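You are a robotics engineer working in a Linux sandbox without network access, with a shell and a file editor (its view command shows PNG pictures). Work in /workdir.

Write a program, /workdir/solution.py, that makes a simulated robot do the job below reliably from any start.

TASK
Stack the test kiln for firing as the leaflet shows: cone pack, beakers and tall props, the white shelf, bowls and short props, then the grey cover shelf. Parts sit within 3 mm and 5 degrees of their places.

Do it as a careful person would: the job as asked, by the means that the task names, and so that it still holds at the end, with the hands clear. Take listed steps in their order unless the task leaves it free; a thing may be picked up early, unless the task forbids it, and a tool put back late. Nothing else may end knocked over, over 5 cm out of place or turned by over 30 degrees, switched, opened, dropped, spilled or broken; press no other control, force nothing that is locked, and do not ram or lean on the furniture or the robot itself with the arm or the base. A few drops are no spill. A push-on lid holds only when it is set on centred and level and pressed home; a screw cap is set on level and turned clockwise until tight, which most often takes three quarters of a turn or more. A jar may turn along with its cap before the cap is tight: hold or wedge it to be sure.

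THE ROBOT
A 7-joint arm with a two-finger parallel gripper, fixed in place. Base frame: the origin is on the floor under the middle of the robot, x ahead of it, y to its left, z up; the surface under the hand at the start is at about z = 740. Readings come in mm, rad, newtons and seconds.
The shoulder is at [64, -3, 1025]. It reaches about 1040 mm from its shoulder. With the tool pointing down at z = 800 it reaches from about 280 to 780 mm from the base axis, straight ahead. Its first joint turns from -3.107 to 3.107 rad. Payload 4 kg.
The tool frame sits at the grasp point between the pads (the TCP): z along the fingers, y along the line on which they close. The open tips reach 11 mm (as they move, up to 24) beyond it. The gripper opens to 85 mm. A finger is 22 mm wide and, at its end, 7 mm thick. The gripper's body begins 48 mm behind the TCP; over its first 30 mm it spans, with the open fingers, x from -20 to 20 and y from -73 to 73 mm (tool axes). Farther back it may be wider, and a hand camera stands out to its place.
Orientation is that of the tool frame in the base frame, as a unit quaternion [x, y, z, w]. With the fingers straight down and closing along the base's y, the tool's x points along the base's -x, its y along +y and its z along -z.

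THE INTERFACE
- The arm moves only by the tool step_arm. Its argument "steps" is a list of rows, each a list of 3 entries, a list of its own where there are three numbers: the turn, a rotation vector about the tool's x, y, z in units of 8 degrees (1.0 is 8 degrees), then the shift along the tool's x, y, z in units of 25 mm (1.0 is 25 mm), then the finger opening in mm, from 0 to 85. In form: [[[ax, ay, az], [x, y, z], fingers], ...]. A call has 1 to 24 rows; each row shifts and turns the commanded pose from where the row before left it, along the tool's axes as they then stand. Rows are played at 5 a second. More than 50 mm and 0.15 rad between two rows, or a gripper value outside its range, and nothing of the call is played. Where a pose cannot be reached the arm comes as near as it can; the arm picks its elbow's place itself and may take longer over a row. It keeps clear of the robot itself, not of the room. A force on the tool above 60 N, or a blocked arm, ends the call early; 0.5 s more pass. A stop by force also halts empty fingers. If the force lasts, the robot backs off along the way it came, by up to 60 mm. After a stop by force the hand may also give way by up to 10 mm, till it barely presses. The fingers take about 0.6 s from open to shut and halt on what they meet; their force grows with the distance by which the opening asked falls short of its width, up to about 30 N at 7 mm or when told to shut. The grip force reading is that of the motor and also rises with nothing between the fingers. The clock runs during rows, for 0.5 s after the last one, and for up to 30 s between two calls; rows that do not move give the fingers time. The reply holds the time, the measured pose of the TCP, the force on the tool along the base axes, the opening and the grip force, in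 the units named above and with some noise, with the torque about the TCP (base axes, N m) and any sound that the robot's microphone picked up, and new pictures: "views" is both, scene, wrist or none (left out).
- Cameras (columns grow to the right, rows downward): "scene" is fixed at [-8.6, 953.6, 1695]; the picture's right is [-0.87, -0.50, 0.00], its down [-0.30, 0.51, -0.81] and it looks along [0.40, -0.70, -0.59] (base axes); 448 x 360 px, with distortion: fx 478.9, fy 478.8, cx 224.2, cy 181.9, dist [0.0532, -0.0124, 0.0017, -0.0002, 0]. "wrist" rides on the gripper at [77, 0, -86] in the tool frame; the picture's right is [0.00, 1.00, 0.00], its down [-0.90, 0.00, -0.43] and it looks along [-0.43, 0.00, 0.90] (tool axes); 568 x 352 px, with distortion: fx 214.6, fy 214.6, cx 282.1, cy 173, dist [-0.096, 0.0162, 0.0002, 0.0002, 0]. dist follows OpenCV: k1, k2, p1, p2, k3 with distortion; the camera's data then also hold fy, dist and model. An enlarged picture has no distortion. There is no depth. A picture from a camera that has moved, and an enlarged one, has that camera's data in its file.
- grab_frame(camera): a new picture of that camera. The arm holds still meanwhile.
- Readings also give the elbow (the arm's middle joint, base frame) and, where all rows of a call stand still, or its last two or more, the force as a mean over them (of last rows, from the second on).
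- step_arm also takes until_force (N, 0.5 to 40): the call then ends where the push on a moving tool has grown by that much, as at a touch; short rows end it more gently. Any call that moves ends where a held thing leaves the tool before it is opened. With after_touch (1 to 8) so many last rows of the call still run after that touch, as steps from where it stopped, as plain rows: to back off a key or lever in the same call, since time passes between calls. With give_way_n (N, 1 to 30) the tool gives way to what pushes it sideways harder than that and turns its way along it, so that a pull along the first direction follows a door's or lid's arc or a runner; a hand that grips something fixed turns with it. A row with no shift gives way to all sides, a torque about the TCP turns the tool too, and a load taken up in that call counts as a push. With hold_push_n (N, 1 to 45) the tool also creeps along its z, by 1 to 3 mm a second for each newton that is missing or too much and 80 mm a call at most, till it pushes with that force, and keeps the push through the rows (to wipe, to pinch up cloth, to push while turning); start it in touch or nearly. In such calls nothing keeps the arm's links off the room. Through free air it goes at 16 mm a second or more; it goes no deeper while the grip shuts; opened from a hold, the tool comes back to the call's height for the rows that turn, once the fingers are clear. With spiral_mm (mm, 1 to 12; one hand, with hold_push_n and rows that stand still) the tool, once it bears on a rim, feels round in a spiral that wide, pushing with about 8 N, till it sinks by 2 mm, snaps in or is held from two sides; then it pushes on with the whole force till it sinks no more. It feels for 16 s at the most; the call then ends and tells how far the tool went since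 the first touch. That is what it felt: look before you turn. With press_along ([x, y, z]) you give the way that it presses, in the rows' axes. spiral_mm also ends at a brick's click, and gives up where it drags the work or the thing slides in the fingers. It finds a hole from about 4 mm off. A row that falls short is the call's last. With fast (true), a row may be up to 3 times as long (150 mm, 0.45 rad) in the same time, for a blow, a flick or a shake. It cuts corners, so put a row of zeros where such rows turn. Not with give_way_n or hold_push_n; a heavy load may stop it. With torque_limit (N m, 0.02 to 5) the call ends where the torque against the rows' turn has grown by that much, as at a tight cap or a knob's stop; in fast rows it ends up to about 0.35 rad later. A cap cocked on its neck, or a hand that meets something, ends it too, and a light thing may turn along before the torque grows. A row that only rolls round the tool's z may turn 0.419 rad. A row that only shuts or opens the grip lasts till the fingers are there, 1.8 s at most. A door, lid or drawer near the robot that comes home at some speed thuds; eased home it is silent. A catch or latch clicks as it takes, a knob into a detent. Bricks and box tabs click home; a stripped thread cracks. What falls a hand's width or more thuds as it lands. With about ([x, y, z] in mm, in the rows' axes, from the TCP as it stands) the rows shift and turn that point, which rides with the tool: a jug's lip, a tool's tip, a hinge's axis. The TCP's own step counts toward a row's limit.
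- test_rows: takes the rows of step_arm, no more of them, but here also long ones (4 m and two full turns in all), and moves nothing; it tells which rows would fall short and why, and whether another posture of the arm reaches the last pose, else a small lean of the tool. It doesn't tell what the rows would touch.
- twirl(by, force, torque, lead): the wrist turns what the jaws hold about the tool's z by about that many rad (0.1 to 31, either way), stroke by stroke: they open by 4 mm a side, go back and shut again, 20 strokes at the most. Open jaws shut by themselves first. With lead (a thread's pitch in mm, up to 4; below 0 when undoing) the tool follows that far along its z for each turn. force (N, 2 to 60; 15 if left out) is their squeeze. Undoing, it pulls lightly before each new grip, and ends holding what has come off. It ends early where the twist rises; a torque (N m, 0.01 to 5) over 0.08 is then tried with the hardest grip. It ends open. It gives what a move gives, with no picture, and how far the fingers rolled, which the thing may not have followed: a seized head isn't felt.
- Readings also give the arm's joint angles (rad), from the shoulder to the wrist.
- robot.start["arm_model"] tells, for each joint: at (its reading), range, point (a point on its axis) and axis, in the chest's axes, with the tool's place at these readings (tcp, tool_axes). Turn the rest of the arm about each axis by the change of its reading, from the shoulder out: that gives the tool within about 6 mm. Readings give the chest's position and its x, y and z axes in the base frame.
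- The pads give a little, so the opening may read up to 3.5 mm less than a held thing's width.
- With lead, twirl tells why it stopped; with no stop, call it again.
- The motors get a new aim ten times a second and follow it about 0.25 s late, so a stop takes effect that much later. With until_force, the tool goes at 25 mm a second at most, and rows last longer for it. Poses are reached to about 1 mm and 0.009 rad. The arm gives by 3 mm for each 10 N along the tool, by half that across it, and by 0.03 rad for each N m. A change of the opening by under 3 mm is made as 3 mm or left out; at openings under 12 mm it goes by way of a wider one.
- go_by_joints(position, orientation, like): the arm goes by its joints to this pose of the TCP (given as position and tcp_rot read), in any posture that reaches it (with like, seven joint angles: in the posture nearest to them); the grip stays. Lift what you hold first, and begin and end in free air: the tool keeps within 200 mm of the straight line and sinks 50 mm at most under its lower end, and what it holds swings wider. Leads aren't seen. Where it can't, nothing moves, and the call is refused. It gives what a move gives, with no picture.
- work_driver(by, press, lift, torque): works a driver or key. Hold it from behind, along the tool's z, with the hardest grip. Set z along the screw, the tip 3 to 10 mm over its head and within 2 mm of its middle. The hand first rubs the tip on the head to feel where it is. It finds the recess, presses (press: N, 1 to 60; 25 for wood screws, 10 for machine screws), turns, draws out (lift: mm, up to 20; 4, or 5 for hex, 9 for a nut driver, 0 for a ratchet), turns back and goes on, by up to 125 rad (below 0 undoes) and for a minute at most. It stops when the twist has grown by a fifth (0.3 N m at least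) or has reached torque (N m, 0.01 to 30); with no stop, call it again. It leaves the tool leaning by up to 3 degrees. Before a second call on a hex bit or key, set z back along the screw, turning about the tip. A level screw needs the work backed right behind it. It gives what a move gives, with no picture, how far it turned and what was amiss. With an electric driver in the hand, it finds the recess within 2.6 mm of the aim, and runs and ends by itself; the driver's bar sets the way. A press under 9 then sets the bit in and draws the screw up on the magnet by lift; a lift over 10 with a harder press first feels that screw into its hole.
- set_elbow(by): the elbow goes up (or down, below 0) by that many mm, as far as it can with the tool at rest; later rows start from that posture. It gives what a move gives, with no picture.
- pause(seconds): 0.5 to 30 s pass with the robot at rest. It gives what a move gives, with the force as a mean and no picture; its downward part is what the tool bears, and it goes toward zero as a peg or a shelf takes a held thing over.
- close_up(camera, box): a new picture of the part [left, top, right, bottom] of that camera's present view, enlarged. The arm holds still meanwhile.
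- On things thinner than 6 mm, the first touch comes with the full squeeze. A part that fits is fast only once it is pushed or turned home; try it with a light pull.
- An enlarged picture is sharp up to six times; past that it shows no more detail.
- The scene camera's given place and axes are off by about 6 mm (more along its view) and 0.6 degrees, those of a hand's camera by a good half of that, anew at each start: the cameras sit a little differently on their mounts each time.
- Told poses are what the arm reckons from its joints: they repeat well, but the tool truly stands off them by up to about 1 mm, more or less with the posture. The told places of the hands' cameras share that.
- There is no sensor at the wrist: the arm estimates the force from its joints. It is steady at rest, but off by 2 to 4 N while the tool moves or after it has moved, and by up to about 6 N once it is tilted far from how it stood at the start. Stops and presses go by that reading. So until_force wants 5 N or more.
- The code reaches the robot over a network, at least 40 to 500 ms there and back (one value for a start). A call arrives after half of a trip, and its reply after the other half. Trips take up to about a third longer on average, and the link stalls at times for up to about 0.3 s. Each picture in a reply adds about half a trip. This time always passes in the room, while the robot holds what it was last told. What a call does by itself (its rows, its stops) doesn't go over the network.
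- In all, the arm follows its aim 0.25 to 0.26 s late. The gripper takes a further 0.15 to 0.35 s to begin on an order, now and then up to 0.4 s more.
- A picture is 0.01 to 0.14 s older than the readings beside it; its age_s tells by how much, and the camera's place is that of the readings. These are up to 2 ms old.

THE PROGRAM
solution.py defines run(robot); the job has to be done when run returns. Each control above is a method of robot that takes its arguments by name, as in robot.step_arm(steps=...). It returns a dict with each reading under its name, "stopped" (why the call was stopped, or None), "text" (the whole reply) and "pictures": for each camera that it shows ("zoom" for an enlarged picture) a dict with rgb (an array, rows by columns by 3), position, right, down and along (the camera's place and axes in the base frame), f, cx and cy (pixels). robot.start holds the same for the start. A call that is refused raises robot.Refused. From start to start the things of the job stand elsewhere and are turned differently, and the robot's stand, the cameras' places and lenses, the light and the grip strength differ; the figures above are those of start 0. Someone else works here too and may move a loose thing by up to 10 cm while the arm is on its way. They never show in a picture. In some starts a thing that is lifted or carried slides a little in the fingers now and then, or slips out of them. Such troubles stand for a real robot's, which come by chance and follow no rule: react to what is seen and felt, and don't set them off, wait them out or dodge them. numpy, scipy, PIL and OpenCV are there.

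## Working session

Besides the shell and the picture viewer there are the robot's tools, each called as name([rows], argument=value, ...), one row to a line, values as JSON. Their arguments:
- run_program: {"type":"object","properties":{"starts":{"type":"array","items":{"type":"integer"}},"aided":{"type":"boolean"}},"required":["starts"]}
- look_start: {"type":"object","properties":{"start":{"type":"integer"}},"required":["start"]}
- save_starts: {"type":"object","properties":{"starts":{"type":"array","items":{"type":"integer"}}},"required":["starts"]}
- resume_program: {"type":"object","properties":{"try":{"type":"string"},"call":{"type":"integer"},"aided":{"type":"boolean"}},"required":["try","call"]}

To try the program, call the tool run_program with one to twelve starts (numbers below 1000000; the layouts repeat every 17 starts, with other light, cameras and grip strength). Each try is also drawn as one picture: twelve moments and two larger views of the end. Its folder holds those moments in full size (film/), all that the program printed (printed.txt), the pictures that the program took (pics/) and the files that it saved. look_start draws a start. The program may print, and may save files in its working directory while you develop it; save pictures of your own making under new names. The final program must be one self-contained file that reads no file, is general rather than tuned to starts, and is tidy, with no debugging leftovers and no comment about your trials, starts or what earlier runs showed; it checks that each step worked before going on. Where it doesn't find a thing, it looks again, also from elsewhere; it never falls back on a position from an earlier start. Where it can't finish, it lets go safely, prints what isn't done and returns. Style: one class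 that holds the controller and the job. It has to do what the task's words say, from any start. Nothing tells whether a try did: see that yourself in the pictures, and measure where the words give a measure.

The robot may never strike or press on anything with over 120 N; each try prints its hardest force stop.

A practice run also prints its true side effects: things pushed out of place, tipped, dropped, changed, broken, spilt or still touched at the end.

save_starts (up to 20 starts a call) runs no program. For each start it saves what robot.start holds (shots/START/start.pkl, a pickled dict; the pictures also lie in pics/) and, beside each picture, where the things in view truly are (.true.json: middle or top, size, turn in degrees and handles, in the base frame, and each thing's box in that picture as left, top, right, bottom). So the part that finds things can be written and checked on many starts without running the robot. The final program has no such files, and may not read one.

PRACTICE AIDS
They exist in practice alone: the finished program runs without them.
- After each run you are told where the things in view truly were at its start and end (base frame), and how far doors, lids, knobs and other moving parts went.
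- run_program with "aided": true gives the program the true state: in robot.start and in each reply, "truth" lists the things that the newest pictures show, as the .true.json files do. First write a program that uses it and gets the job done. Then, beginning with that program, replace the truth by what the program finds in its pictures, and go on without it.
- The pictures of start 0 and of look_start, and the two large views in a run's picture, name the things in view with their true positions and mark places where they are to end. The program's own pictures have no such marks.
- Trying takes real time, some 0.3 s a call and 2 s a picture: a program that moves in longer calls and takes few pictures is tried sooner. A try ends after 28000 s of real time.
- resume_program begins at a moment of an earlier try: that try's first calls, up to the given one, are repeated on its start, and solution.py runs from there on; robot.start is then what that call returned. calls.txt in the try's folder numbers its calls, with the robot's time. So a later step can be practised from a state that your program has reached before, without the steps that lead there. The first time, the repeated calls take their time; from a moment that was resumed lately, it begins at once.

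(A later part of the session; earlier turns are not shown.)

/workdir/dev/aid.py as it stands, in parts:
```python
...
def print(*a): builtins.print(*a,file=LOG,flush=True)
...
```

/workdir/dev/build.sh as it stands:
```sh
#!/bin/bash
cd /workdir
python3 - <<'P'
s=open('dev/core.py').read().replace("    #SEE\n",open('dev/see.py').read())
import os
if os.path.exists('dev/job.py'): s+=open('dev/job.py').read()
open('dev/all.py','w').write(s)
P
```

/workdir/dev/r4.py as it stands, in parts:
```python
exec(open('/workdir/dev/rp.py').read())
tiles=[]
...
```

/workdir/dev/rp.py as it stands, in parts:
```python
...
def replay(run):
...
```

```bash
cd /workdir; python3 - <<'E'
import re,ast
s=open('solution.py').read(); t=ast.parse(s)
names=[n.name for n in ast.walk(t) if isinstance(n,ast.FunctionDef)]+[a.asname or a.name for n in t.body if isinstance(n,(ast.Import,ast.ImportFrom)) for a in n.names]+[x.id for n in t.body if isinstance(n,ast.Assign) for g in n.targets for x in ast.walk(g) if isinstance(x,ast.Name)]
print('unused:',[n for n in names if len(re.findall(r'\b'+n+r'\b',s))<2 and n!='__init__'])
E
```

```text
unused: ['gaussian_filter1d']
```

```bash
cd /workdir; sed -i '/^from scipy.ndimage import gaussian_filter1d$/d' dev/core.py; dev/build.sh; grep -v '#DEV$' dev/all.py > solution.py; python3 -m py_compile solution.py; diff clean_040.py solution.py; cp solution.py clean_041.py
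```

```text
7d6
< from scipy.ndimage import gaussian_filter1d
```

run_program(starts=[138,139,140,141,142,143,144,145,146,147,148,149])

```text
start 138: the program ran to its end; ended at 537 s after 284 calls; force stops 0; side effects: none; picture: runs/042_start138/film.png
truly, at the start (base frame, mm): tall kiln prop middle [410.0, 295.0, 777.0], turned 157.0 degrees; tall kiln prop middle [496.0, 389.0, 777.0], turned 127.0 degrees; tall kiln prop middle [604.0, 366.0, 777.0], turned 179.0 degrees; short kiln prop middle [521.0, -34.0, 765.0], turned 110.0 degrees; short kiln prop middle [629.0, -165.0, 765.0], turned 142.0 degrees; short kiln prop middle [632.0, -304.0, 765.0], turned 162.0 degrees; white kiln shelf middle [756.0, 390.0, 774.0], turned -89.0 degrees; grey cover shelf middle [765.0, -145.0, 771.0], turned -90.0 degrees; blue beaker middle [485.0, 275.0, 769.0], turned 139.0 degrees; small pink bowl middle [805.0, 36.0, 756.0], turned -106.0 degrees; green beaker middle [598.0, 269.0, 769.0], turned -25.0 degrees; small pink bowl middle [466.0, 186.0, 756.0], turned 29.0 degrees; yellow beaker middle [363.0, 470.0, 769.0], turned 163.0 degrees; small pink bowl middle [588.0, -235.0, 756.0], turned -150.0 degrees; cone pack middle [359.0, -113.0, 763.0], turned -81.0 degrees
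truly, at the end (base frame, mm): tall kiln prop middle [602.0, 186.0, 837.0], turned 146.0 degrees; tall kiln prop middle [603.0, 54.0, 837.0], turned 86.0 degrees; tall kiln prop middle [716.0, 120.0, 837.0], turned 148.0 degrees; short kiln prop middle [716.0, 120.0, 908.0], turned 118.0 degrees; short kiln prop middle [602.0, 187.0, 908.0], turned 172.0 degrees; short kiln prop middle [601.0, 55.0, 908.0], turned -169.0 degrees; white kiln shelf middle [640.0, 120.0, 878.0], turned -90.0 degrees; grey cover shelf middle [640.0, 120.0, 934.0], turned -90.0 degrees; blue beaker middle [576.0, 120.0, 829.0], turned 84.0 degrees; small pink bowl middle [571.0, 121.0, 899.0], turned -88.0 degrees; green beaker middle [672.0, 65.0, 829.0], turned -135.0 degrees; small pink bowl middle [674.0, 179.0, 899.0], turned 58.0 degrees; yellow beaker middle [672.0, 176.0, 829.0], turned 127.0 degrees; small pink bowl middle [674.0, 61.0, 899.0], turned -134.0 degrees; cone pack middle [639.0, 120.0, 823.0], turned -90.0 degrees
Looking again for the blue beaker.
The kiln is stacked.

start 139: the program ran to its end; ended at 452 s after 269 calls; force stops 0; side effects: none; picture: runs/042_start139/film.png
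truly, at the start (base frame, mm): tall kiln prop middle [802.0, -115.0, 777.0], turned 72.0 degrees; tall kiln prop middle [471.0, 150.0, 777.0], turned 129.0 degrees; tall kiln prop middle [526.0, 66.0, 777.0], turned 77.0 degrees; short kiln prop middle [433.0, -459.0, 765.0], turned -39.0 degrees; short kiln prop middle [602.0, -361.0, 765.0], turned 70.0 degrees; short kiln prop middle [414.0, -402.0, 765.0], turned -175.0 degrees; white kiln shelf middle [749.0, 35.0, 774.0], turned -97.0 degrees; grey cover shelf middle [744.0, -432.0, 771.0], turned -88.0 degrees; blue beaker middle [431.0, -140.0, 769.0], turned 69.0 degrees; small pink bowl middle [538.0, -374.0, 756.0], turned 103.0 degrees; green beaker middle [510.0, 253.0, 769.0], turned 120.0 degrees; small pink bowl middle [402.0, -260.0, 756.0], turned -92.0 degrees; yellow beaker middle [505.0, -12.0, 769.0], turned 124.0 degrees; small pink bowl middle [499.0, -468.0, 756.0], turned 117.0 degrees; cone pack middle [596.0, -647.0, 763.0], turned 169.0 degrees
truly, at the end (base frame, mm): tall kiln prop middle [602.0, -245.0, 837.0], turned 78.0 degrees; tall kiln prop middle [602.0, -114.0, 837.0], turned 49.0 degrees; short kiln prop middle [602.0, -246.0, 908.0], turned -10.0 degrees; short kiln prop middle [602.0, -115.0, 908.0], turned -134.0 degrees; white kiln shelf middle [640.0, -180.0, 878.0], turned -90.0 degrees; grey cover shelf middle [640.0, -181.0, 934.0], turned -90.0 degrees; blue beaker middle [575.0, -180.0, 829.0], turned 69.0 degrees; small pink bowl middle [675.0, -121.0, 899.0], turned 113.0 degrees; green beaker middle [672.0, -235.0, 829.0], turned 70.0 degrees; small pink bowl middle [572.0, -180.0, 899.0], turned -72.0 degrees; yellow beaker middle [671.0, -124.0, 829.0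], turned 114.0 degrees; small pink bowl middle [675.0, -239.0, 899.0], turned 126.0 degrees; cone pack middle [639.0, -180.0, 823.0], turned -90.0 degrees
The kiln is stacked.

start 140: the program ran to its end; ended at 485 s after 267 calls; force stops 0; side effects: none; picture: runs/042_start140/film.png
truly, at the start (base frame, mm): tall kiln prop middle [474.0, -114.0, 777.0], turned -95.0 degrees; tall kiln prop middle [495.0, 306.0, 777.0], turned 53.0 degrees; tall kiln prop middle [671.0, 354.0, 777.0], turned -92.0 degrees; short kiln prop middle [690.0, -474.0, 765.0], turned 4.0 degrees; short kiln prop middle [523.0, -351.0, 765.0], turned -111.0 degrees; short kiln prop middle [386.0, -213.0, 765.0], turned -142.0 degrees; white kiln shelf middle [711.0, 161.0, 774.0], turned -91.0 degrees; grey cover shelf middle [736.0, -312.0, 771.0], turned -90.0 degrees; blue beaker middle [455.0, 157.0, 769.0], turned -89.0 degrees; small pink bowl middle [530.0, 132.0, 756.0], turned -1.0 degrees; green beaker middle [544.0, 215.0, 769.0], turned 123.0 degrees; small pink bowl middle [595.0, -375.0, 756.0], turned 49.0 degrees; yellow beaker middle [436.0, -33.0, 769.0], turned 163.0 degrees; small pink bowl middle [637.0, -564.0, 756.0], turned 125.0 degrees; cone pack middle [550.0, -294.0, 763.0], turned -22.0 degrees
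truly, at the end (base frame, mm): tall kiln prop middle [603.0, -15.0, 837.0], turned 13.0 degrees; tall kiln prop middle [603.0, -146.0, 837.0], turned -141.0 degrees; short kiln prop middle [602.0, -146.0, 908.0], turned 22.0 degrees; short kiln prop middle [603.0, -15.0, 908.0], turned -72.0 degrees; white kiln shelf middle [640.0, -80.0, 878.0], turned -90.0 degrees; grey cover shelf middle [640.0, -81.0, 934.0], turned -90.0 degrees; blue beaker middle [577.0, -80.0, 829.0], turned -119.0 degrees; small pink bowl middle [675.0, -21.0, 899.0], turned -31.0 degrees; green beaker middle [672.0, -136.0, 829.0], turned 73.0 degrees; small pink bowl middle [572.0, -81.0, 899.0], turned 59.0 degrees; yellow beaker middle [672.0, -24.0, 829.0], turned -176.0 degrees; small pink bowl middle [674.0, -140.0, 899.0], turned 165.0 degrees; cone pack middle [641.0, -81.0, 823.0], turned -90.0 degrees
The kiln is stacked.

start 141: the program ran to its end; ended at 440 s after 227 calls; force stops 0; side effects: none; picture: runs/042_start141/film.png
truly, at the start (base frame, mm): tall kiln prop middle [550.0, -136.0, 777.0], turned 180.0 degrees; tall kiln prop middle [679.0, 110.0, 777.0], turned 173.0 degrees; tall kiln prop middle [537.0, 102.0, 777.0], turned -40.0 degrees; short kiln prop middle [574.0, -522.0, 765.0], turned 104.0 degrees; short kiln prop middle [836.0, -341.0, 765.0], turned -22.0 degrees; short kiln prop middle [532.0, -679.0, 765.0], turned -142.0 degrees; white kiln shelf middle [765.0, -15.0, 774.0], turned -90.0 degrees; grey cover shelf middle [765.0, -545.0, 771.0], turned -90.0 degrees; blue beaker middle [418.0, -28.0, 769.0], turned 106.0 degrees; small pink bowl middle [520.0, -460.0, 756.0], turned -4.0 degrees; green beaker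 middle [623.0, 19.0, 769.0], turned -126.0 degrees; small pink bowl middle [477.0, -204.0, 756.0], turned 34.0 degrees; yellow beaker middle [541.0, -57.0, 769.0], turned -85.0 degrees; small pink bowl middle [349.0, -337.0, 756.0], turned 101.0 degrees; cone pack middle [353.0, -477.0, 763.0], turned 109.0 degrees; shelf rest middle [765.0, -15.0, 755.0], turned -90.0 degrees
truly, at the end (base frame, mm): tall kiln prop middle [603.0, -214.0, 837.0], turned 146.0 degrees; short kiln prop middle [574.0, -522.0, 765.0], turned 104.0 degrees; short kiln prop middle [532.0, -679.0, 765.0], turned -142.0 degrees; white kiln shelf middle [640.0, -280.0, 878.0], turned -90.0 degrees; grey cover shelf middle [765.0, -545.0, 771.0], turned -90.0 degrees; blue beaker middle [576.0, -281.0, 829.0], turned 76.0 degrees; small pink bowl middle [572.0, -280.0, 899.0], turned 6.0 degrees; green beaker middle [671.0, -335.0, 829.0], turned -156.0 degrees; small pink bowl middle [674.0, -221.0, 899.0], turned 4.0 degrees; yellow beaker middle [672.0, -224.0, 829.0], turned -55.0 degrees; small pink bowl middle [674.0, -340.0, 899.0], turned 121.0 degrees; cone pack middle [640.0, -280.0, 823.0], turned -90.0 degrees
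The short prop slipped out of the fingers.
Not finished: the hand finds no way to take the short prop. Not in place: short prop, short prop, short prop, grey shelf.

start 142: the program ran to its end; ended at 434 s after 267 calls; force stops 0; side effects: none; picture: runs/042_start142/film.png
truly, at the start (base frame, mm): tall kiln prop middle [824.0, 202.0, 777.0], turned -91.0 degrees; tall kiln prop middle [843.0, 135.0, 777.0], turned 107.0 degrees; tall kiln prop middle [640.0, 295.0, 777.0], turned -86.0 degrees; short kiln prop middle [455.0, -77.0, 765.0], turned -113.0 degrees; short kiln prop middle [669.0, -349.0, 765.0], turned -164.0 degrees; short kiln prop middle [507.0, -83.0, 765.0], turned 145.0 degrees; white kiln shelf middle [765.0, 335.0, 774.0], turned -90.0 degrees; grey cover shelf middle [722.0, -175.0, 771.0], turned -106.0 degrees; blue beaker middle [593.0, 376.0, 769.0], turned -175.0 degrees; small pink bowl middle [346.0, 15.0, 756.0], turned -20.0 degrees; green beaker middle [464.0, 99.0, 769.0], turned 87.0 degrees; small pink bowl middle [523.0, -391.0, 756.0], turned 49.0 degrees; yellow beaker middle [450.0, 253.0, 769.0], turned 8.0 degrees; small pink bowl middle [476.0, -152.0, 756.0], turned -4.0 degrees; cone pack middle [567.0, -231.0, 763.0], turned 29.0 degrees
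truly, at the end (base frame, mm): tall kiln prop middle [602.0, 4.0, 837.0], turned -120.0 degrees; tall kiln prop middle [715.0, 70.0, 837.0], turned 87.0 degrees; tall kiln prop middle [602.0, 135.0, 837.0], turned -87.0 degrees; short kiln prop middle [601.0, 136.0, 908.0], turned -95.0 degrees; short kiln prop middle [602.0, 4.0, 908.0], turned -144.0 degrees; short kiln prop middle [715.0, 70.0, 908.0], turned 164.0 degrees; white kiln shelf middle [640.0, 70.0, 878.0], turned -90.0 degrees; grey cover shelf middle [639.0, 71.0, 934.0], turned -89.0 degrees; blue beaker middle [576.0, 70.0, 829.0], turned 165.0 degrees; small pink bowl middle [571.0, 70.0, 899.0], turned -21.0 degrees; green beaker middle [672.0, 14.0, 829.0], turned 66.0 degrees; small pink bowl middle [675.0, 11.0, 899.0], turned 98.0 degrees; yellow beaker middle [673.0, 125.0, 829.0], turned -2.0 degrees; small pink bowl middle [675.0, 129.0, 899.0], turned 56.0 degrees
The kiln is stacked.

start 143: the program ran to its end; ended at 510 s after 286 calls; force stops 0; side effects: none; picture: runs/042_start143/film.png
truly, at the start (base frame, mm): tall kiln prop middle [624.0, -8.0, 777.0], turned 59.0 degrees; tall kiln prop middle [578.0, 49.0, 777.0], turned 129.0 degrees; tall kiln prop middle [809.0, -202.0, 777.0], turned 174.0 degrees; short kiln prop middle [506.0, -471.0, 765.0], turned -117.0 degrees; short kiln prop middle [674.0, -625.0, 765.0], turned -36.0 degrees; short kiln prop middle [504.0, -579.0, 765.0], turned -23.0 degrees; white kiln shelf middle [765.0, 85.0, 774.0], turned -90.0 degrees; grey cover shelf middle [734.0, -456.0, 771.0], turned -98.0 degrees; blue beaker middle [450.0, 48.0, 769.0], turned -28.0 degrees; small pink bowl middle [436.0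, -175.0, 756.0], turned 166.0 degrees; green beaker middle [522.0, -24.0, 769.0], turned -169.0 degrees; small pink bowl middle [525.0, -345.0, 756.0], turned -7.0 degrees; yellow beaker middle [426.0, 163.0, 769.0], turned 12.0 degrees; small pink bowl middle [440.0, -449.0, 756.0], turned -114.0 degrees; cone pack middle [601.0, -322.0, 763.0], turned 179.0 degrees
truly, at the end (base frame, mm): tall kiln prop middle [602.0, -115.0, 837.0], turned 80.0 degrees; tall kiln prop middle [602.0, -247.0, 837.0], turned 89.0 degrees; short kiln prop middle [601.0, -245.0, 908.0], turned -6.0 degrees; short kiln prop middle [602.0, -113.0, 908.0], turned 17.0 degrees; white kiln shelf middle [640.0, -180.0, 878.0], turned -90.0 degrees; grey cover shelf middle [639.0, -181.0, 934.0], turned -90.0 degrees; blue beaker middle [575.0, -181.0, 829.0], turned -57.0 degrees; small pink bowl middle [570.0, -180.0, 899.0], turned -173.0 degrees; green beaker middle [672.0, -235.0, 829.0], turned 170.0 degrees; small pink bowl middle [675.0, -122.0, 899.0], turned 63.0 degrees; yellow beaker middle [672.0, -125.0, 829.0], turned 2.0 degrees; small pink bowl middle [673.0, -241.0, 899.0], turned -94.0 degrees; cone pack middle [639.0, -180.0, 823.0], turned -90.0 degrees
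The kiln is stacked.

start 144: the program ran to its end; ended at 559 s after 269 calls; force stops 0; side effects: none; picture: runs/042_start144/film.png
truly, at the start (base frame, mm): tall kiln prop middle [597.0, 220.0, 777.0], turned -171.0 degrees; tall kiln prop middle [476.0, -204.0, 777.0], turned -96.0 degrees; tall kiln prop middle [481.0, 102.0, 777.0], turned -7.0 degrees; short kiln prop middle [456.0, -47.0, 765.0], turned -165.0 degrees; short kiln prop middle [358.0, -337.0, 765.0], turned 170.0 degrees; short kiln prop middle [620.0, -389.0, 765.0], turned 123.0 degrees; white kiln shelf middle [740.0, 63.0, 774.0], turned -68.0 degrees; grey cover shelf middle [761.0, -425.0, 771.0], turned -92.0 degrees; blue beaker middle [402.0, 23.0, 769.0], turned 108.0 degrees; small pink bowl middle [561.0, -422.0, 756.0], turned 89.0 degrees; green beaker middle [478.0, 31.0, 769.0], turned 2.0 degrees; small pink bowl middle [640.0, -653.0, 756.0], turned 169.0 degrees; yellow beaker middle [499.0, 221.0, 769.0], turned 8.0 degrees; small pink bowl middle [545.0, -563.0, 756.0], turned -147.0 degrees; cone pack middle [474.0, -314.0, 763.0], turned -19.0 degrees
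truly, at the end (base frame, mm): tall kiln prop middle [602.0, -245.0, 837.0], turned 139.0 degrees; short kiln prop middle [602.0, -114.0, 908.0], turned -164.0 degrees; short kiln prop middle [603.0, -246.0, 908.0], turned -161.0 degrees; white kiln shelf middle [640.0, -180.0, 878.0], turned -90.0 degrees; grey cover shelf middle [640.0, -180.0, 934.0], turned -90.0 degrees; blue beaker middle [575.0, -180.0, 829.0], turned 88.0 degrees; small pink bowl middle [674.0, -121.0, 899.0], turned 99.0 degrees; green beaker middle [672.0, -236.0, 829.0], turned -58.0 degrees; small pink bowl middle [675.0, -240.0, 899.0], turned -164.0 degrees; yellow beaker middle [672.0, -124.0, 829.0], turned -12.0 degrees; small pink bowl middle [571.0, -181.0, 899.0], turned -118.0 degrees; cone pack middle [640.0, -180.0, 823.0], turned -90.0 degrees
The kiln is stacked.

start 145: the program ran to its end; ended at 462 s after 285 calls; force stops 0; side effects: none; picture: runs/042_start145/film.png
truly, at the start (base frame, mm): tall kiln prop middle [705.0, 453.0, 777.0], turned 163.0 degrees; tall kiln prop middle [508.0, 357.0, 777.0], turned 43.0 degrees; tall kiln prop middle [458.0, 305.0, 777.0], turned -167.0 degrees; short kiln prop middle [478.0, 14.0, 765.0], turned 54.0 degrees; short kiln prop middle [555.0, -334.0, 765.0], turned 134.0 degrees; short kiln prop middle [444.0, -358.0, 765.0], turned -57.0 degrees; white kiln shelf middle [710.0, 254.0, 774.0], turned -108.0 degrees; grey cover shelf middle [760.0, -253.0, 771.0], turned -95.0 degrees; blue beaker middle [439.0, -82.0, 769.0], turned -65.0 degrees; small pink bowl middle [396.0, -187.0, 756.0], turned 137.0 degrees; green beaker middle [540.0, 261.0, 769.0], turned 93.0 degrees; small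 pink bowl middle [649.0, -452.0, 756.0], turned 173.0 degrees; yellow beaker middle [450.0, 209.0, 769.0], turned 134.0 degrees; small pink bowl middle [558.0, -168.0, 756.0], turned 127.0 degrees; cone pack middle [619.0, -285.0, 763.0], turned 70.0 degrees
truly, at the end (base frame, mm): tall kiln prop middle [601.0, -46.0, 837.0], turned 102.0 degrees; tall kiln prop middle [603.0, 87.0, 837.0], turned 22.0 degrees; short kiln prop middle [602.0, 86.0, 908.0], turned 174.0 degrees; short kiln prop middle [601.0, -46.0, 908.0], turned -16.0 degrees; white kiln shelf middle [640.0, 20.0, 878.0], turned -90.0 degrees; grey cover shelf middle [640.0, 19.0, 934.0], turned -90.0 degrees; blue beaker middle [576.0, 19.0, 829.0], turned -55.0 degrees; small pink bowl middle [572.0, 20.0, 899.0], turned 168.0 degrees; green beaker middle [672.0, -35.0, 829.0], turned 53.0 degrees; small pink bowl middle [673.0, -40.0, 899.0], turned -128.0 degrees; yellow beaker middle [672.0, 76.0, 829.0], turned 114.0 degrees; small pink bowl middle [674.0, 79.0, 899.0], turned 116.0 degrees; cone pack middle [640.0, 21.0, 823.0], turned -90.0 degrees
The kiln is stacked.

start 146: the program ran to its end; ended at 497 s after 308 calls; force stops 0; side effects: none; picture: runs/042_start146/film.png
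truly, at the start (base frame, mm): tall kiln prop middle [589.0, 155.0, 777.0], turned 160.0 degrees; tall kiln prop middle [792.0, -214.0, 777.0], turned 33.0 degrees; tall kiln prop middle [587.0, -96.0, 777.0], turned -35.0 degrees; short kiln prop middle [497.0, -129.0, 765.0], turned -18.0 degrees; short kiln prop middle [664.0, -678.0, 765.0], turned 83.0 degrees; short kiln prop middle [348.0, -649.0, 765.0], turned 64.0 degrees; white kiln shelf middle [746.0, 42.0, 774.0], turned -97.0 degrees; grey cover shelf middle [712.0, -513.0, 771.0], turned -71.0 degrees; blue beaker middle [560.0, 12.0, 769.0], turned -109.0 degrees; small pink bowl middle [422.0, -360.0, 756.0], turned -101.0 degrees; green beaker middle [420.0, -64.0, 769.0], turned -59.0 degrees; small pink bowl middle [532.0, -490.0, 756.0], turned 2.0 degrees; yellow beaker middle [478.0, 74.0, 769.0], turned -66.0 degrees; small pink bowl middle [501.0, -412.0, 756.0], turned 97.0 degrees; cone pack middle [492.0, -562.0, 763.0], turned 67.0 degrees
truly, at the end (base frame, mm): tall kiln prop middle [603.0, -346.0, 837.0], turned 110.0 degrees; short kiln prop middle [602.0, -347.0, 908.0], turned 105.0 degrees; white kiln shelf middle [640.0, -280.0, 878.0], turned -89.0 degrees; grey cover shelf middle [639.0, -280.0, 934.0], turned -90.0 degrees; blue beaker middle [576.0, -280.0, 829.0], turned -138.0 degrees; small pink bowl middle [571.0, -281.0, 899.0], turned -91.0 degrees; green beaker middle [672.0, -336.0, 829.0], turned -79.0 degrees; small pink bowl middle [674.0, -340.0, 899.0], turned 22.0 degrees; yellow beaker middle [672.0, -224.0, 829.0], turned -75.0 degrees; small pink bowl middle [673.0, -221.0, 899.0], turned 67.0 degrees; cone pack middle [640.0, -279.0, 823.0], turned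 -90.0 degrees
The kiln is stacked.

start 147: the program ran to its end; ended at 540 s after 277 calls; force stops 0; side effects: none; picture: runs/042_start147/film.png
truly, at the start (base frame, mm): tall kiln prop middle [560.0, 121.0, 777.0], turned -151.0 degrees; tall kiln prop middle [405.0, 96.0, 777.0], turned -132.0 degrees; tall kiln prop middle [816.0, -91.0, 777.0], turned -46.0 degrees; short kiln prop middle [458.0, -115.0, 765.0], turned 145.0 degrees; short kiln prop middle [604.0, -417.0, 765.0], turned -55.0 degrees; short kiln prop middle [512.0, -340.0, 765.0], turned 128.0 degrees; white kiln shelf middle [744.0, 139.0, 774.0], turned -104.0 degrees; grey cover shelf middle [741.0, -429.0, 771.0], turned -96.0 degrees; blue beaker middle [570.0, 45.0, 769.0], turned -128.0 degrees; small pink bowl middle [463.0, -475.0, 756.0], turned 95.0 degrees; green beaker middle [432.0, -50.0, 769.0], turned -139.0 degrees; small pink bowl middle [455.0, -639.0, 756.0], turned -28.0 degrees; yellow beaker middle [495.0, 274.0, 769.0], turned -103.0 degrees; small pink bowl middle [622.0, -589.0, 756.0], turned 165.0 degrees; cone pack middle [398.0, -275.0, 763.0], turned -119.0 degrees
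truly, at the end (base frame, mm): tall kiln prop middle [603.0, -114.0, 837.0], turned 179.0 degrees; tall kiln prop middle [602.0, -246.0, 837.0], turned 179.0 degrees; short kiln prop middle [603.0, -247.0, 908.0], turned -46.0 degrees; short kiln prop middle [602.0, -114.0, 908.0], turned 148.0 degrees; white kiln shelf middle [640.0, -180.0, 878.0], turned -90.0 degrees; grey cover shelf middle [641.0, -180.0, 934.0], turned -90.0 degrees; blue beaker middle [576.0, -181.0, 829.0], turned -160.0 degrees; small pink bowl middle [675.0, -120.0, 899.0], turned 135.0 degrees; green beaker middle [671.0, -235.0, 829.0], turned -139.0 degrees; small pink bowl middle [674.0, -240.0, 899.0], turned 13.0 degrees; yellow beaker middle [672.0, -124.0, 829.0], turned -123.0 degrees; small pink bowl middle [571.0, -180.0, 899.0], turned -164.0 degrees; cone pack middle [640.0, -179.0, 823.0], turned -90.0 degrees
Looking again for the blue beaker.
The kiln is stacked.

start 148: the program ran to its end; ended at 740 s after 380 calls; force stops 0; side effects: none; picture: runs/042_start148/film.png
truly, at the start (base frame, mm): tall kiln prop middle [459.0, -88.0, 777.0], turned 136.0 degrees; tall kiln prop middle [513.0, 156.0, 777.0], turned 95.0 degrees; tall kiln prop middle [519.0, 329.0, 777.0], turned 83.0 degrees; short kiln prop middle [793.0, 33.0, 765.0], turned 10.0 degrees; short kiln prop middle [619.0, -272.0, 765.0], turned -27.0 degrees; short kiln prop middle [526.0, -226.0, 765.0], turned -30.0 degrees; white kiln shelf middle [757.0, 315.0, 774.0], turned -89.0 degrees; grey cover shelf middle [765.0, -245.0, 771.0], turned -90.0 degrees; blue beaker middle [394.0, -85.0, 769.0], turned -134.0 degrees; small pink bowl middle [619.0, -450.0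, 756.0], turned -82.0 degrees; green beaker middle [437.0, 155.0, 769.0], turned 5.0 degrees; small pink bowl middle [580.0, -155.0, 756.0], turned -143.0 degrees; yellow beaker middle [471.0, 43.0, 769.0], turned -40.0 degrees; small pink bowl middle [405.0, -293.0, 756.0], turned 170.0 degrees; cone pack middle [595.0, -323.0, 763.0], turned -173.0 degrees
truly, at the end (base frame, mm): tall kiln prop middle [602.0, 86.0, 837.0], turned 166.0 degrees; tall kiln prop middle [603.0, -45.0, 837.0], turned 32.0 degrees; short kiln prop middle [602.0, -46.0, 908.0], turned 4.0 degrees; short kiln prop middle [602.0, 86.0, 908.0], turned 94.0 degrees; white kiln shelf middle [641.0, 20.0, 878.0], turned -90.0 degrees; grey cover shelf middle [641.0, 20.0, 934.0], turned -90.0 degrees; blue beaker middle [576.0, 20.0, 829.0], turned -124.0 degrees; small pink bowl middle [674.0, -40.0, 899.0], turned 109.0 degrees; green beaker middle [672.0, -35.0, 829.0], turned -22.0 degrees; small pink bowl middle [674.0, 79.0, 899.0], turned -67.0 degrees; yellow beaker middle [671.0, 75.0, 829.0], turned -36.0 degrees; small pink bowl middle [571.0, 19.0, 899.0], turned -149.0 degrees
The bowl slipped out of the fingers.
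The short prop slipped out of the fingers.
The kiln is stacked.

start 149: the program ran to its end; ended at 492 s after 300 calls; force stops 0; side effects: none; picture: runs/042_start149/film.png
truly, at the start (base frame, mm): tall kiln prop middle [606.0, 286.0, 777.0], turned 69.0 degrees; tall kiln prop middle [433.0, 261.0, 777.0], turned 168.0 degrees; tall kiln prop middle [604.0, 493.0, 777.0], turned -27.0 degrees; short kiln prop middle [428.0, -190.0, 765.0], turned -99.0 degrees; short kiln prop middle [790.0, 123.0, 765.0], turned 58.0 degrees; short kiln prop middle [531.0, -80.0, 765.0], turned -151.0 degrees; white kiln shelf middle [760.0, 398.0, 774.0], turned -86.0 degrees; grey cover shelf middle [741.0, -108.0, 771.0], turned -95.0 degrees; blue beaker middle [505.0, 345.0, 769.0], turned -92.0 degrees; small pink bowl middle [474.0, -65.0, 756.0], turned 0.0 degrees; green beaker middle [451.0, 61.0, 769.0], turned 97.0 degrees; small pink bowl middle [565.0, -387.0, 756.0], turned 118.0 degrees; yellow beaker middle [586.0, 347.0, 769.0], turned -168.0 degrees; small pink bowl middle [588.0, -234.0, 756.0], turned -162.0 degrees; cone pack middle [685.0, -281.0, 763.0], turned 68.0 degrees; shelf rest middle [760.0, 398.0, 755.0], turned -86.0 degrees
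truly, at the end (base frame, mm): tall kiln prop middle [716.0, 120.0, 837.0], turned 0.0 degrees; tall kiln prop middle [602.0, 186.0, 837.0], turned 158.0 degrees; tall kiln prop middle [602.0, 54.0, 837.0], turned -77.0 degrees; short kiln prop middle [602.0, 54.0, 908.0], turned -60.0 degrees; short kiln prop middle [715.0, 121.0, 908.0], turned 68.0 degrees; short kiln prop middle [601.0, 186.0, 908.0], turned -123.0 degrees; white kiln shelf middle [640.0, 120.0, 878.0], turned -90.0 degrees; grey cover shelf middle [640.0, 120.0, 934.0], turned -89.0 degrees; blue beaker middle [576.0, 120.0, 829.0], turned -92.0 degrees; small pink bowl middle [674.0, 181.0, 899.0], turned 10.0 degrees; green beaker middle [673.0, 64.0, 829.0], turned 77.0 degrees; small pink bowl middle [674.0, 60.0, 899.0], turned 167.0 degrees; yellow beaker middle [673.0, 176.0, 829.0], turned 142.0 degrees; small pink bowl middle [571.0, 121.0, 899.0], turned -124.0 degrees
Looking again for the blue beaker.
The kiln is stacked.
```

save_starts(starts=[138,139,140,141,142,143,144,145,146,147,148,149])

```text
shots/138: start.pkl, pics/000_scene.true.json, pics/000_wrist.true.json
shots/139: start.pkl, pics/000_scene.true.json, pics/000_wrist.true.json
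shots/140: start.pkl, pics/000_scene.true.json, pics/000_wrist.true.json
shots/141: start.pkl, pics/000_scene.true.json, pics/000_wrist.true.json
shots/142: start.pkl, pics/000_scene.true.json, pics/000_wrist.true.json
shots/143: start.pkl, pics/000_scene.true.json, pics/000_wrist.true.json
shots/144: start.pkl, pics/000_scene.true.json, pics/000_wrist.true.json
shots/145: start.pkl, pics/000_scene.true.json, pics/000_wrist.true.json
shots/146: start.pkl, pics/000_scene.true.json, pics/000_wrist.true.json
shots/147: start.pkl, pics/000_scene.true.json, pics/000_wrist.true.json
shots/148: start.pkl, pics/000_scene.true.json, pics/000_wrist.true.json
shots/149: start.pkl, pics/000_scene.true.json, pics/000_wrist.true.json
```

```bash
cd /workdir; cat > dev/r5.py <<'E'
exec(open('/workdir/dev/rp.py').read())
a,V=replay('042_start141'); ns=sorted(V)[-18:]
for n in ns: print(n,V[n].tcp.round(),round(V[n].f))
ims=[]
for n in ns[-16:]:
    i=cv2.resize(V[n].rgb[...,::-1],(400,int(400*V[n].rgb.shape[0]/V[n].rgb.shape[1])))[:260]; i=np.pad(i,((0,260-i.shape[0]),(0,0),(0,0))); cv2.putText(i,str(n),(5,20),0,.7,(0,255,255),2); ims.append(i)
cv2.imwrite('/workdir/v/r5.png',np.vstack([np.hstack(ims[i:i+4]) for i in (0,4,8,12)]))
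E
python3 dev/r5.py
```

```text
178 [ 657. -282.  924.] 184
179 [ 657. -282.  924.] 222
183 [ 656. -281.  929.] 255
186 [ 474. -207.  802.] 642
187 [ 474. -207.  802.] 184
192 [ 670. -222.  946.] 184
193 [ 670. -222.  946.] 531
197 [ 670. -221.  958.] 661
200 [ 519. -462.  799.] 606
201 [ 519. -462.  799.] 184
206 [ 570. -282.  946.] 184
207 [ 570. -282.  946.] 504
211 [ 571. -281.  955.] 618
214 [ 346. -338.  800.] 611
215 [ 346. -337.  800.] 184
220 [ 671. -340.  947.] 184
221 [ 671. -340.  948.] 510
225 [ 673. -341.  956.] 628
```

View /workdir/v/r5.png

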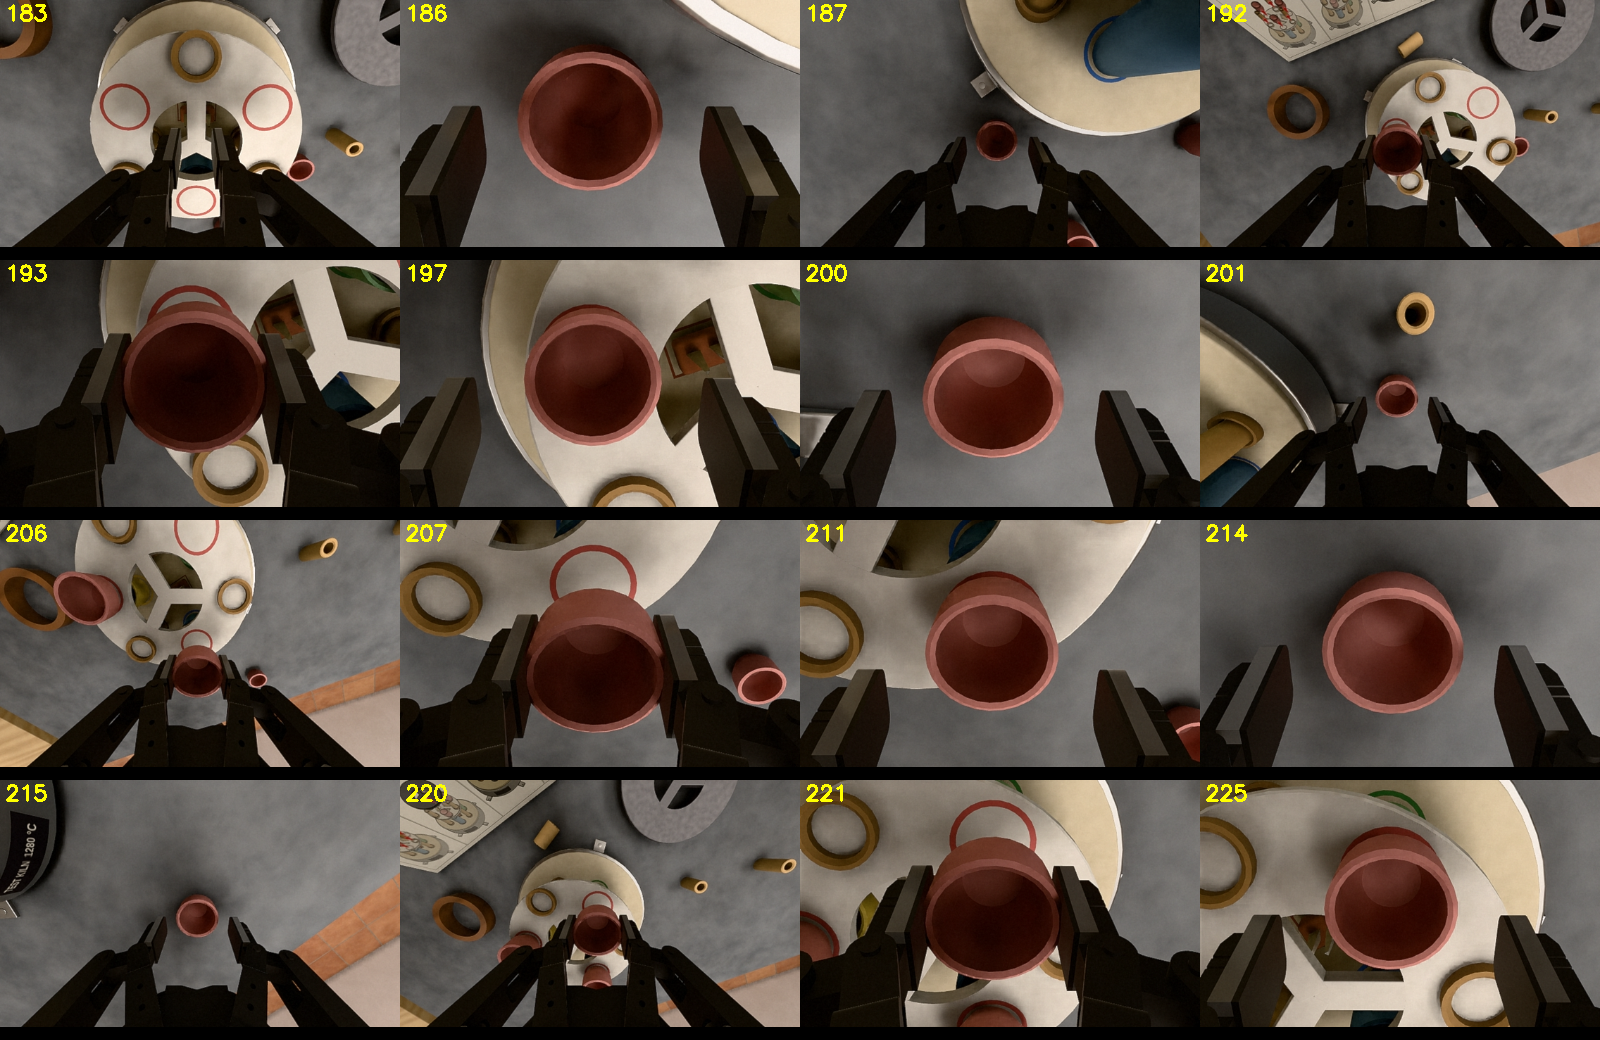

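```bash
cd /workdir && cmp solution.py clean_041.py && wc -l solution.py dev/*.py | tail -50 && cat dev/r4.py && cat dev/rp.py && ls runs | tail -5 && ls runs/042* | head -40
```

```text
    16 dev/e4.py
    16 dev/e5.py
     5 dev/e6.py
    15 dev/e7.py
    11 dev/ev.py
    18 dev/f1.py
    17 dev/fb.py
    18 dev/fe.py
    32 dev/feas.py
     6 dev/g1.py
    10 dev/g10.py
    18 dev/g2.py
    15 dev/g3.py
    22 dev/g4.py
     5 dev/g5.py
    14 dev/g6.py
     7 dev/g7.py
    26 dev/g8.py
    10 dev/g9.py
    13 dev/h1.py
    13 dev/h2.py
    15 dev/h3.py
    11 dev/h4.py
   591 dev/job.py
    11 dev/lv.py
    37 dev/m1.py
    47 dev/m2.py
    15 dev/m3.py
    20 dev/meas.py
    12 dev/mkres.py
    30 dev/off.py
    17 dev/r1.py
     5 dev/r2.py
    18 dev/r3.py
    15 dev/r4.py
     7 dev/r5.py
    16 dev/reg.py
  1602 dev/resume_027.py
    18 dev/rp.py
   381 dev/see.py
    25 dev/sk.py
     7 dev/sk2.py
    30 dev/sk3.py
    10 dev/sk4.py
    54 dev/spy.py
     9 dev/tj.py
     5 dev/tl.py
    10 dev/tr.py
    24 dev/x1.py
  7592 total
exec(open('/workdir/dev/rp.py').read())
tiles=[]
for run in sorted(glob.glob(f'/workdir/runs/{sys.argv[1]}_start*')):
    run=run.split('/')[-1]; a,V=replay(run); ns=sorted(V)
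    off=lambda n:(V[n].eye-a.kiln.point)@a.spin(a.azimuth(a.kiln.point))
    trip=[ns[k:k+3] for k in range(8,len(ns)-2) if off(ns[k])[1]>170 and off(ns[k+1])[0]<-130 and abs(off(ns[k+1])[1])<40 and off(ns[k+2])[1]<-170 and min(off(n)[2] for n in ns[k:k+3])>270]; out=[]
    for t,places in ((trip[0],a.places[:7]),(trip[-2],a.places[:14])):
        W=[a.develop(fl(V[n])) for n in t]; a.things=[Record(kind=p.kind,point=p.point,turn=p.turn) for p in places]
        for th,p in zip(a.things,places):
            if (p.kind=='cone pack' or 'prop' in p.kind and p.point[0]>700) and not a.covered(th):
                f=a.best_fit([th],W,a.obstacles(th),6); out.append(f'{p.kind} {np.linalg.norm(f.point-p.point):.1f}mm ({f.likeness:.2f})'+(f' {np.degrees(Rotation.from_matrix(f.turn@p.turn.T).as_rotvec()[2]):.1f}deg' if p.kind=='cone pack' else ''))
    print(run,len(trip),'; '.join(out))
    im=cv2.resize(V[ns[-1]].rgb[...,::-1],(330,int(330*V[ns[-1]].rgb.shape[0]/V[ns[-1]].rgb.shape[1])))[:330]
    im=np.pad(im,((0,330-im.shape[0]),(0,0),(0,0))); cv2.putText(im,run[9:],(5,20),0,.7,(0,255,255),2); tiles.append(im)
cv2.imwrite('/workdir/v/r4.png',np.vstack([np.hstack(tiles[i:i+4]) for i in (0,4,8)]))
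exec(open('/workdir/dev/off.py').read())
import json
from PIL import Image
def replay(run):
    start=pickle.load(open(f'/workdir/shots/{run.split("start")[1]}/start.pkl','rb')); a=KilnStacker(Record(start=start)); a.note=lambda *x:None
    calls=[int(l.split()[0]) for l in open(f'/workdir/runs/{run}/calls.txt') if 'close_up' in l]
    V={}
    for n,f in zip(calls,sorted(glob.glob(f'/workdir/runs/{run}/pics/*_zoom.png'))):
        p=json.load(open(f[:-3]+'json')); axes=a.picture_axes(p); turn=axes.T@a.eye_axes; eye=np.array(p['position'])
        V[n]=Record(rgb=np.array(Image.open(f).convert('RGB')),eye=eye,axes=axes,f=p['f'],middle=np.array([p['cx'],p['cy']])-.5,tcp=eye-turn@a.eye,turn=turn,width=85.,n=n)
    W=[a.develop(fl(V[n])) for n in calls[:8]]
    c=a.find_kiln(W[0]); a.kiln=a.orient_kiln(W[1],c); a.calibrate(W[1:])
    table=np.vstack([a.circle(r,-60,c)[0] for r in (170,200,230)]); a.cast=np.median(a.chroma(a.visible(W[0],W[0].rgb,table)),0)
    a.lay_out()
    return a,V
tilt=lambda t:np.degrees(np.arccos(np.clip(t.turn[2,2],-1,1))); yaw=lambda t:np.degrees(np.arctan2(t.turn[1,0],t.turn[0,0]))
def note(w,f,b):
    if w=='update' or w=='admit' and (b is True or f.likeness>.55): print('  ',w,b is True,f.kind,f.point,round(tilt(f)),round(yaw(f)),f'{f.likeness:.2f}/{f.seen:.1f}')
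042_start145
042_start146
042_start147
042_start148
042_start149
runs/042_start138:
calls.txt
film
film.png
pics
printed.txt
solution.py

runs/042_start139:
calls.txt
film
film.png
pics
printed.txt
solution.py

runs/042_start140:
calls.txt
film
film.png
pics
printed.txt
solution.py

runs/042_start141:
calls.txt
film
film.png
pics
printed.txt
solution.py

runs/042_start142:
calls.txt
film
film.png
pics
printed.txt
solution.py
```

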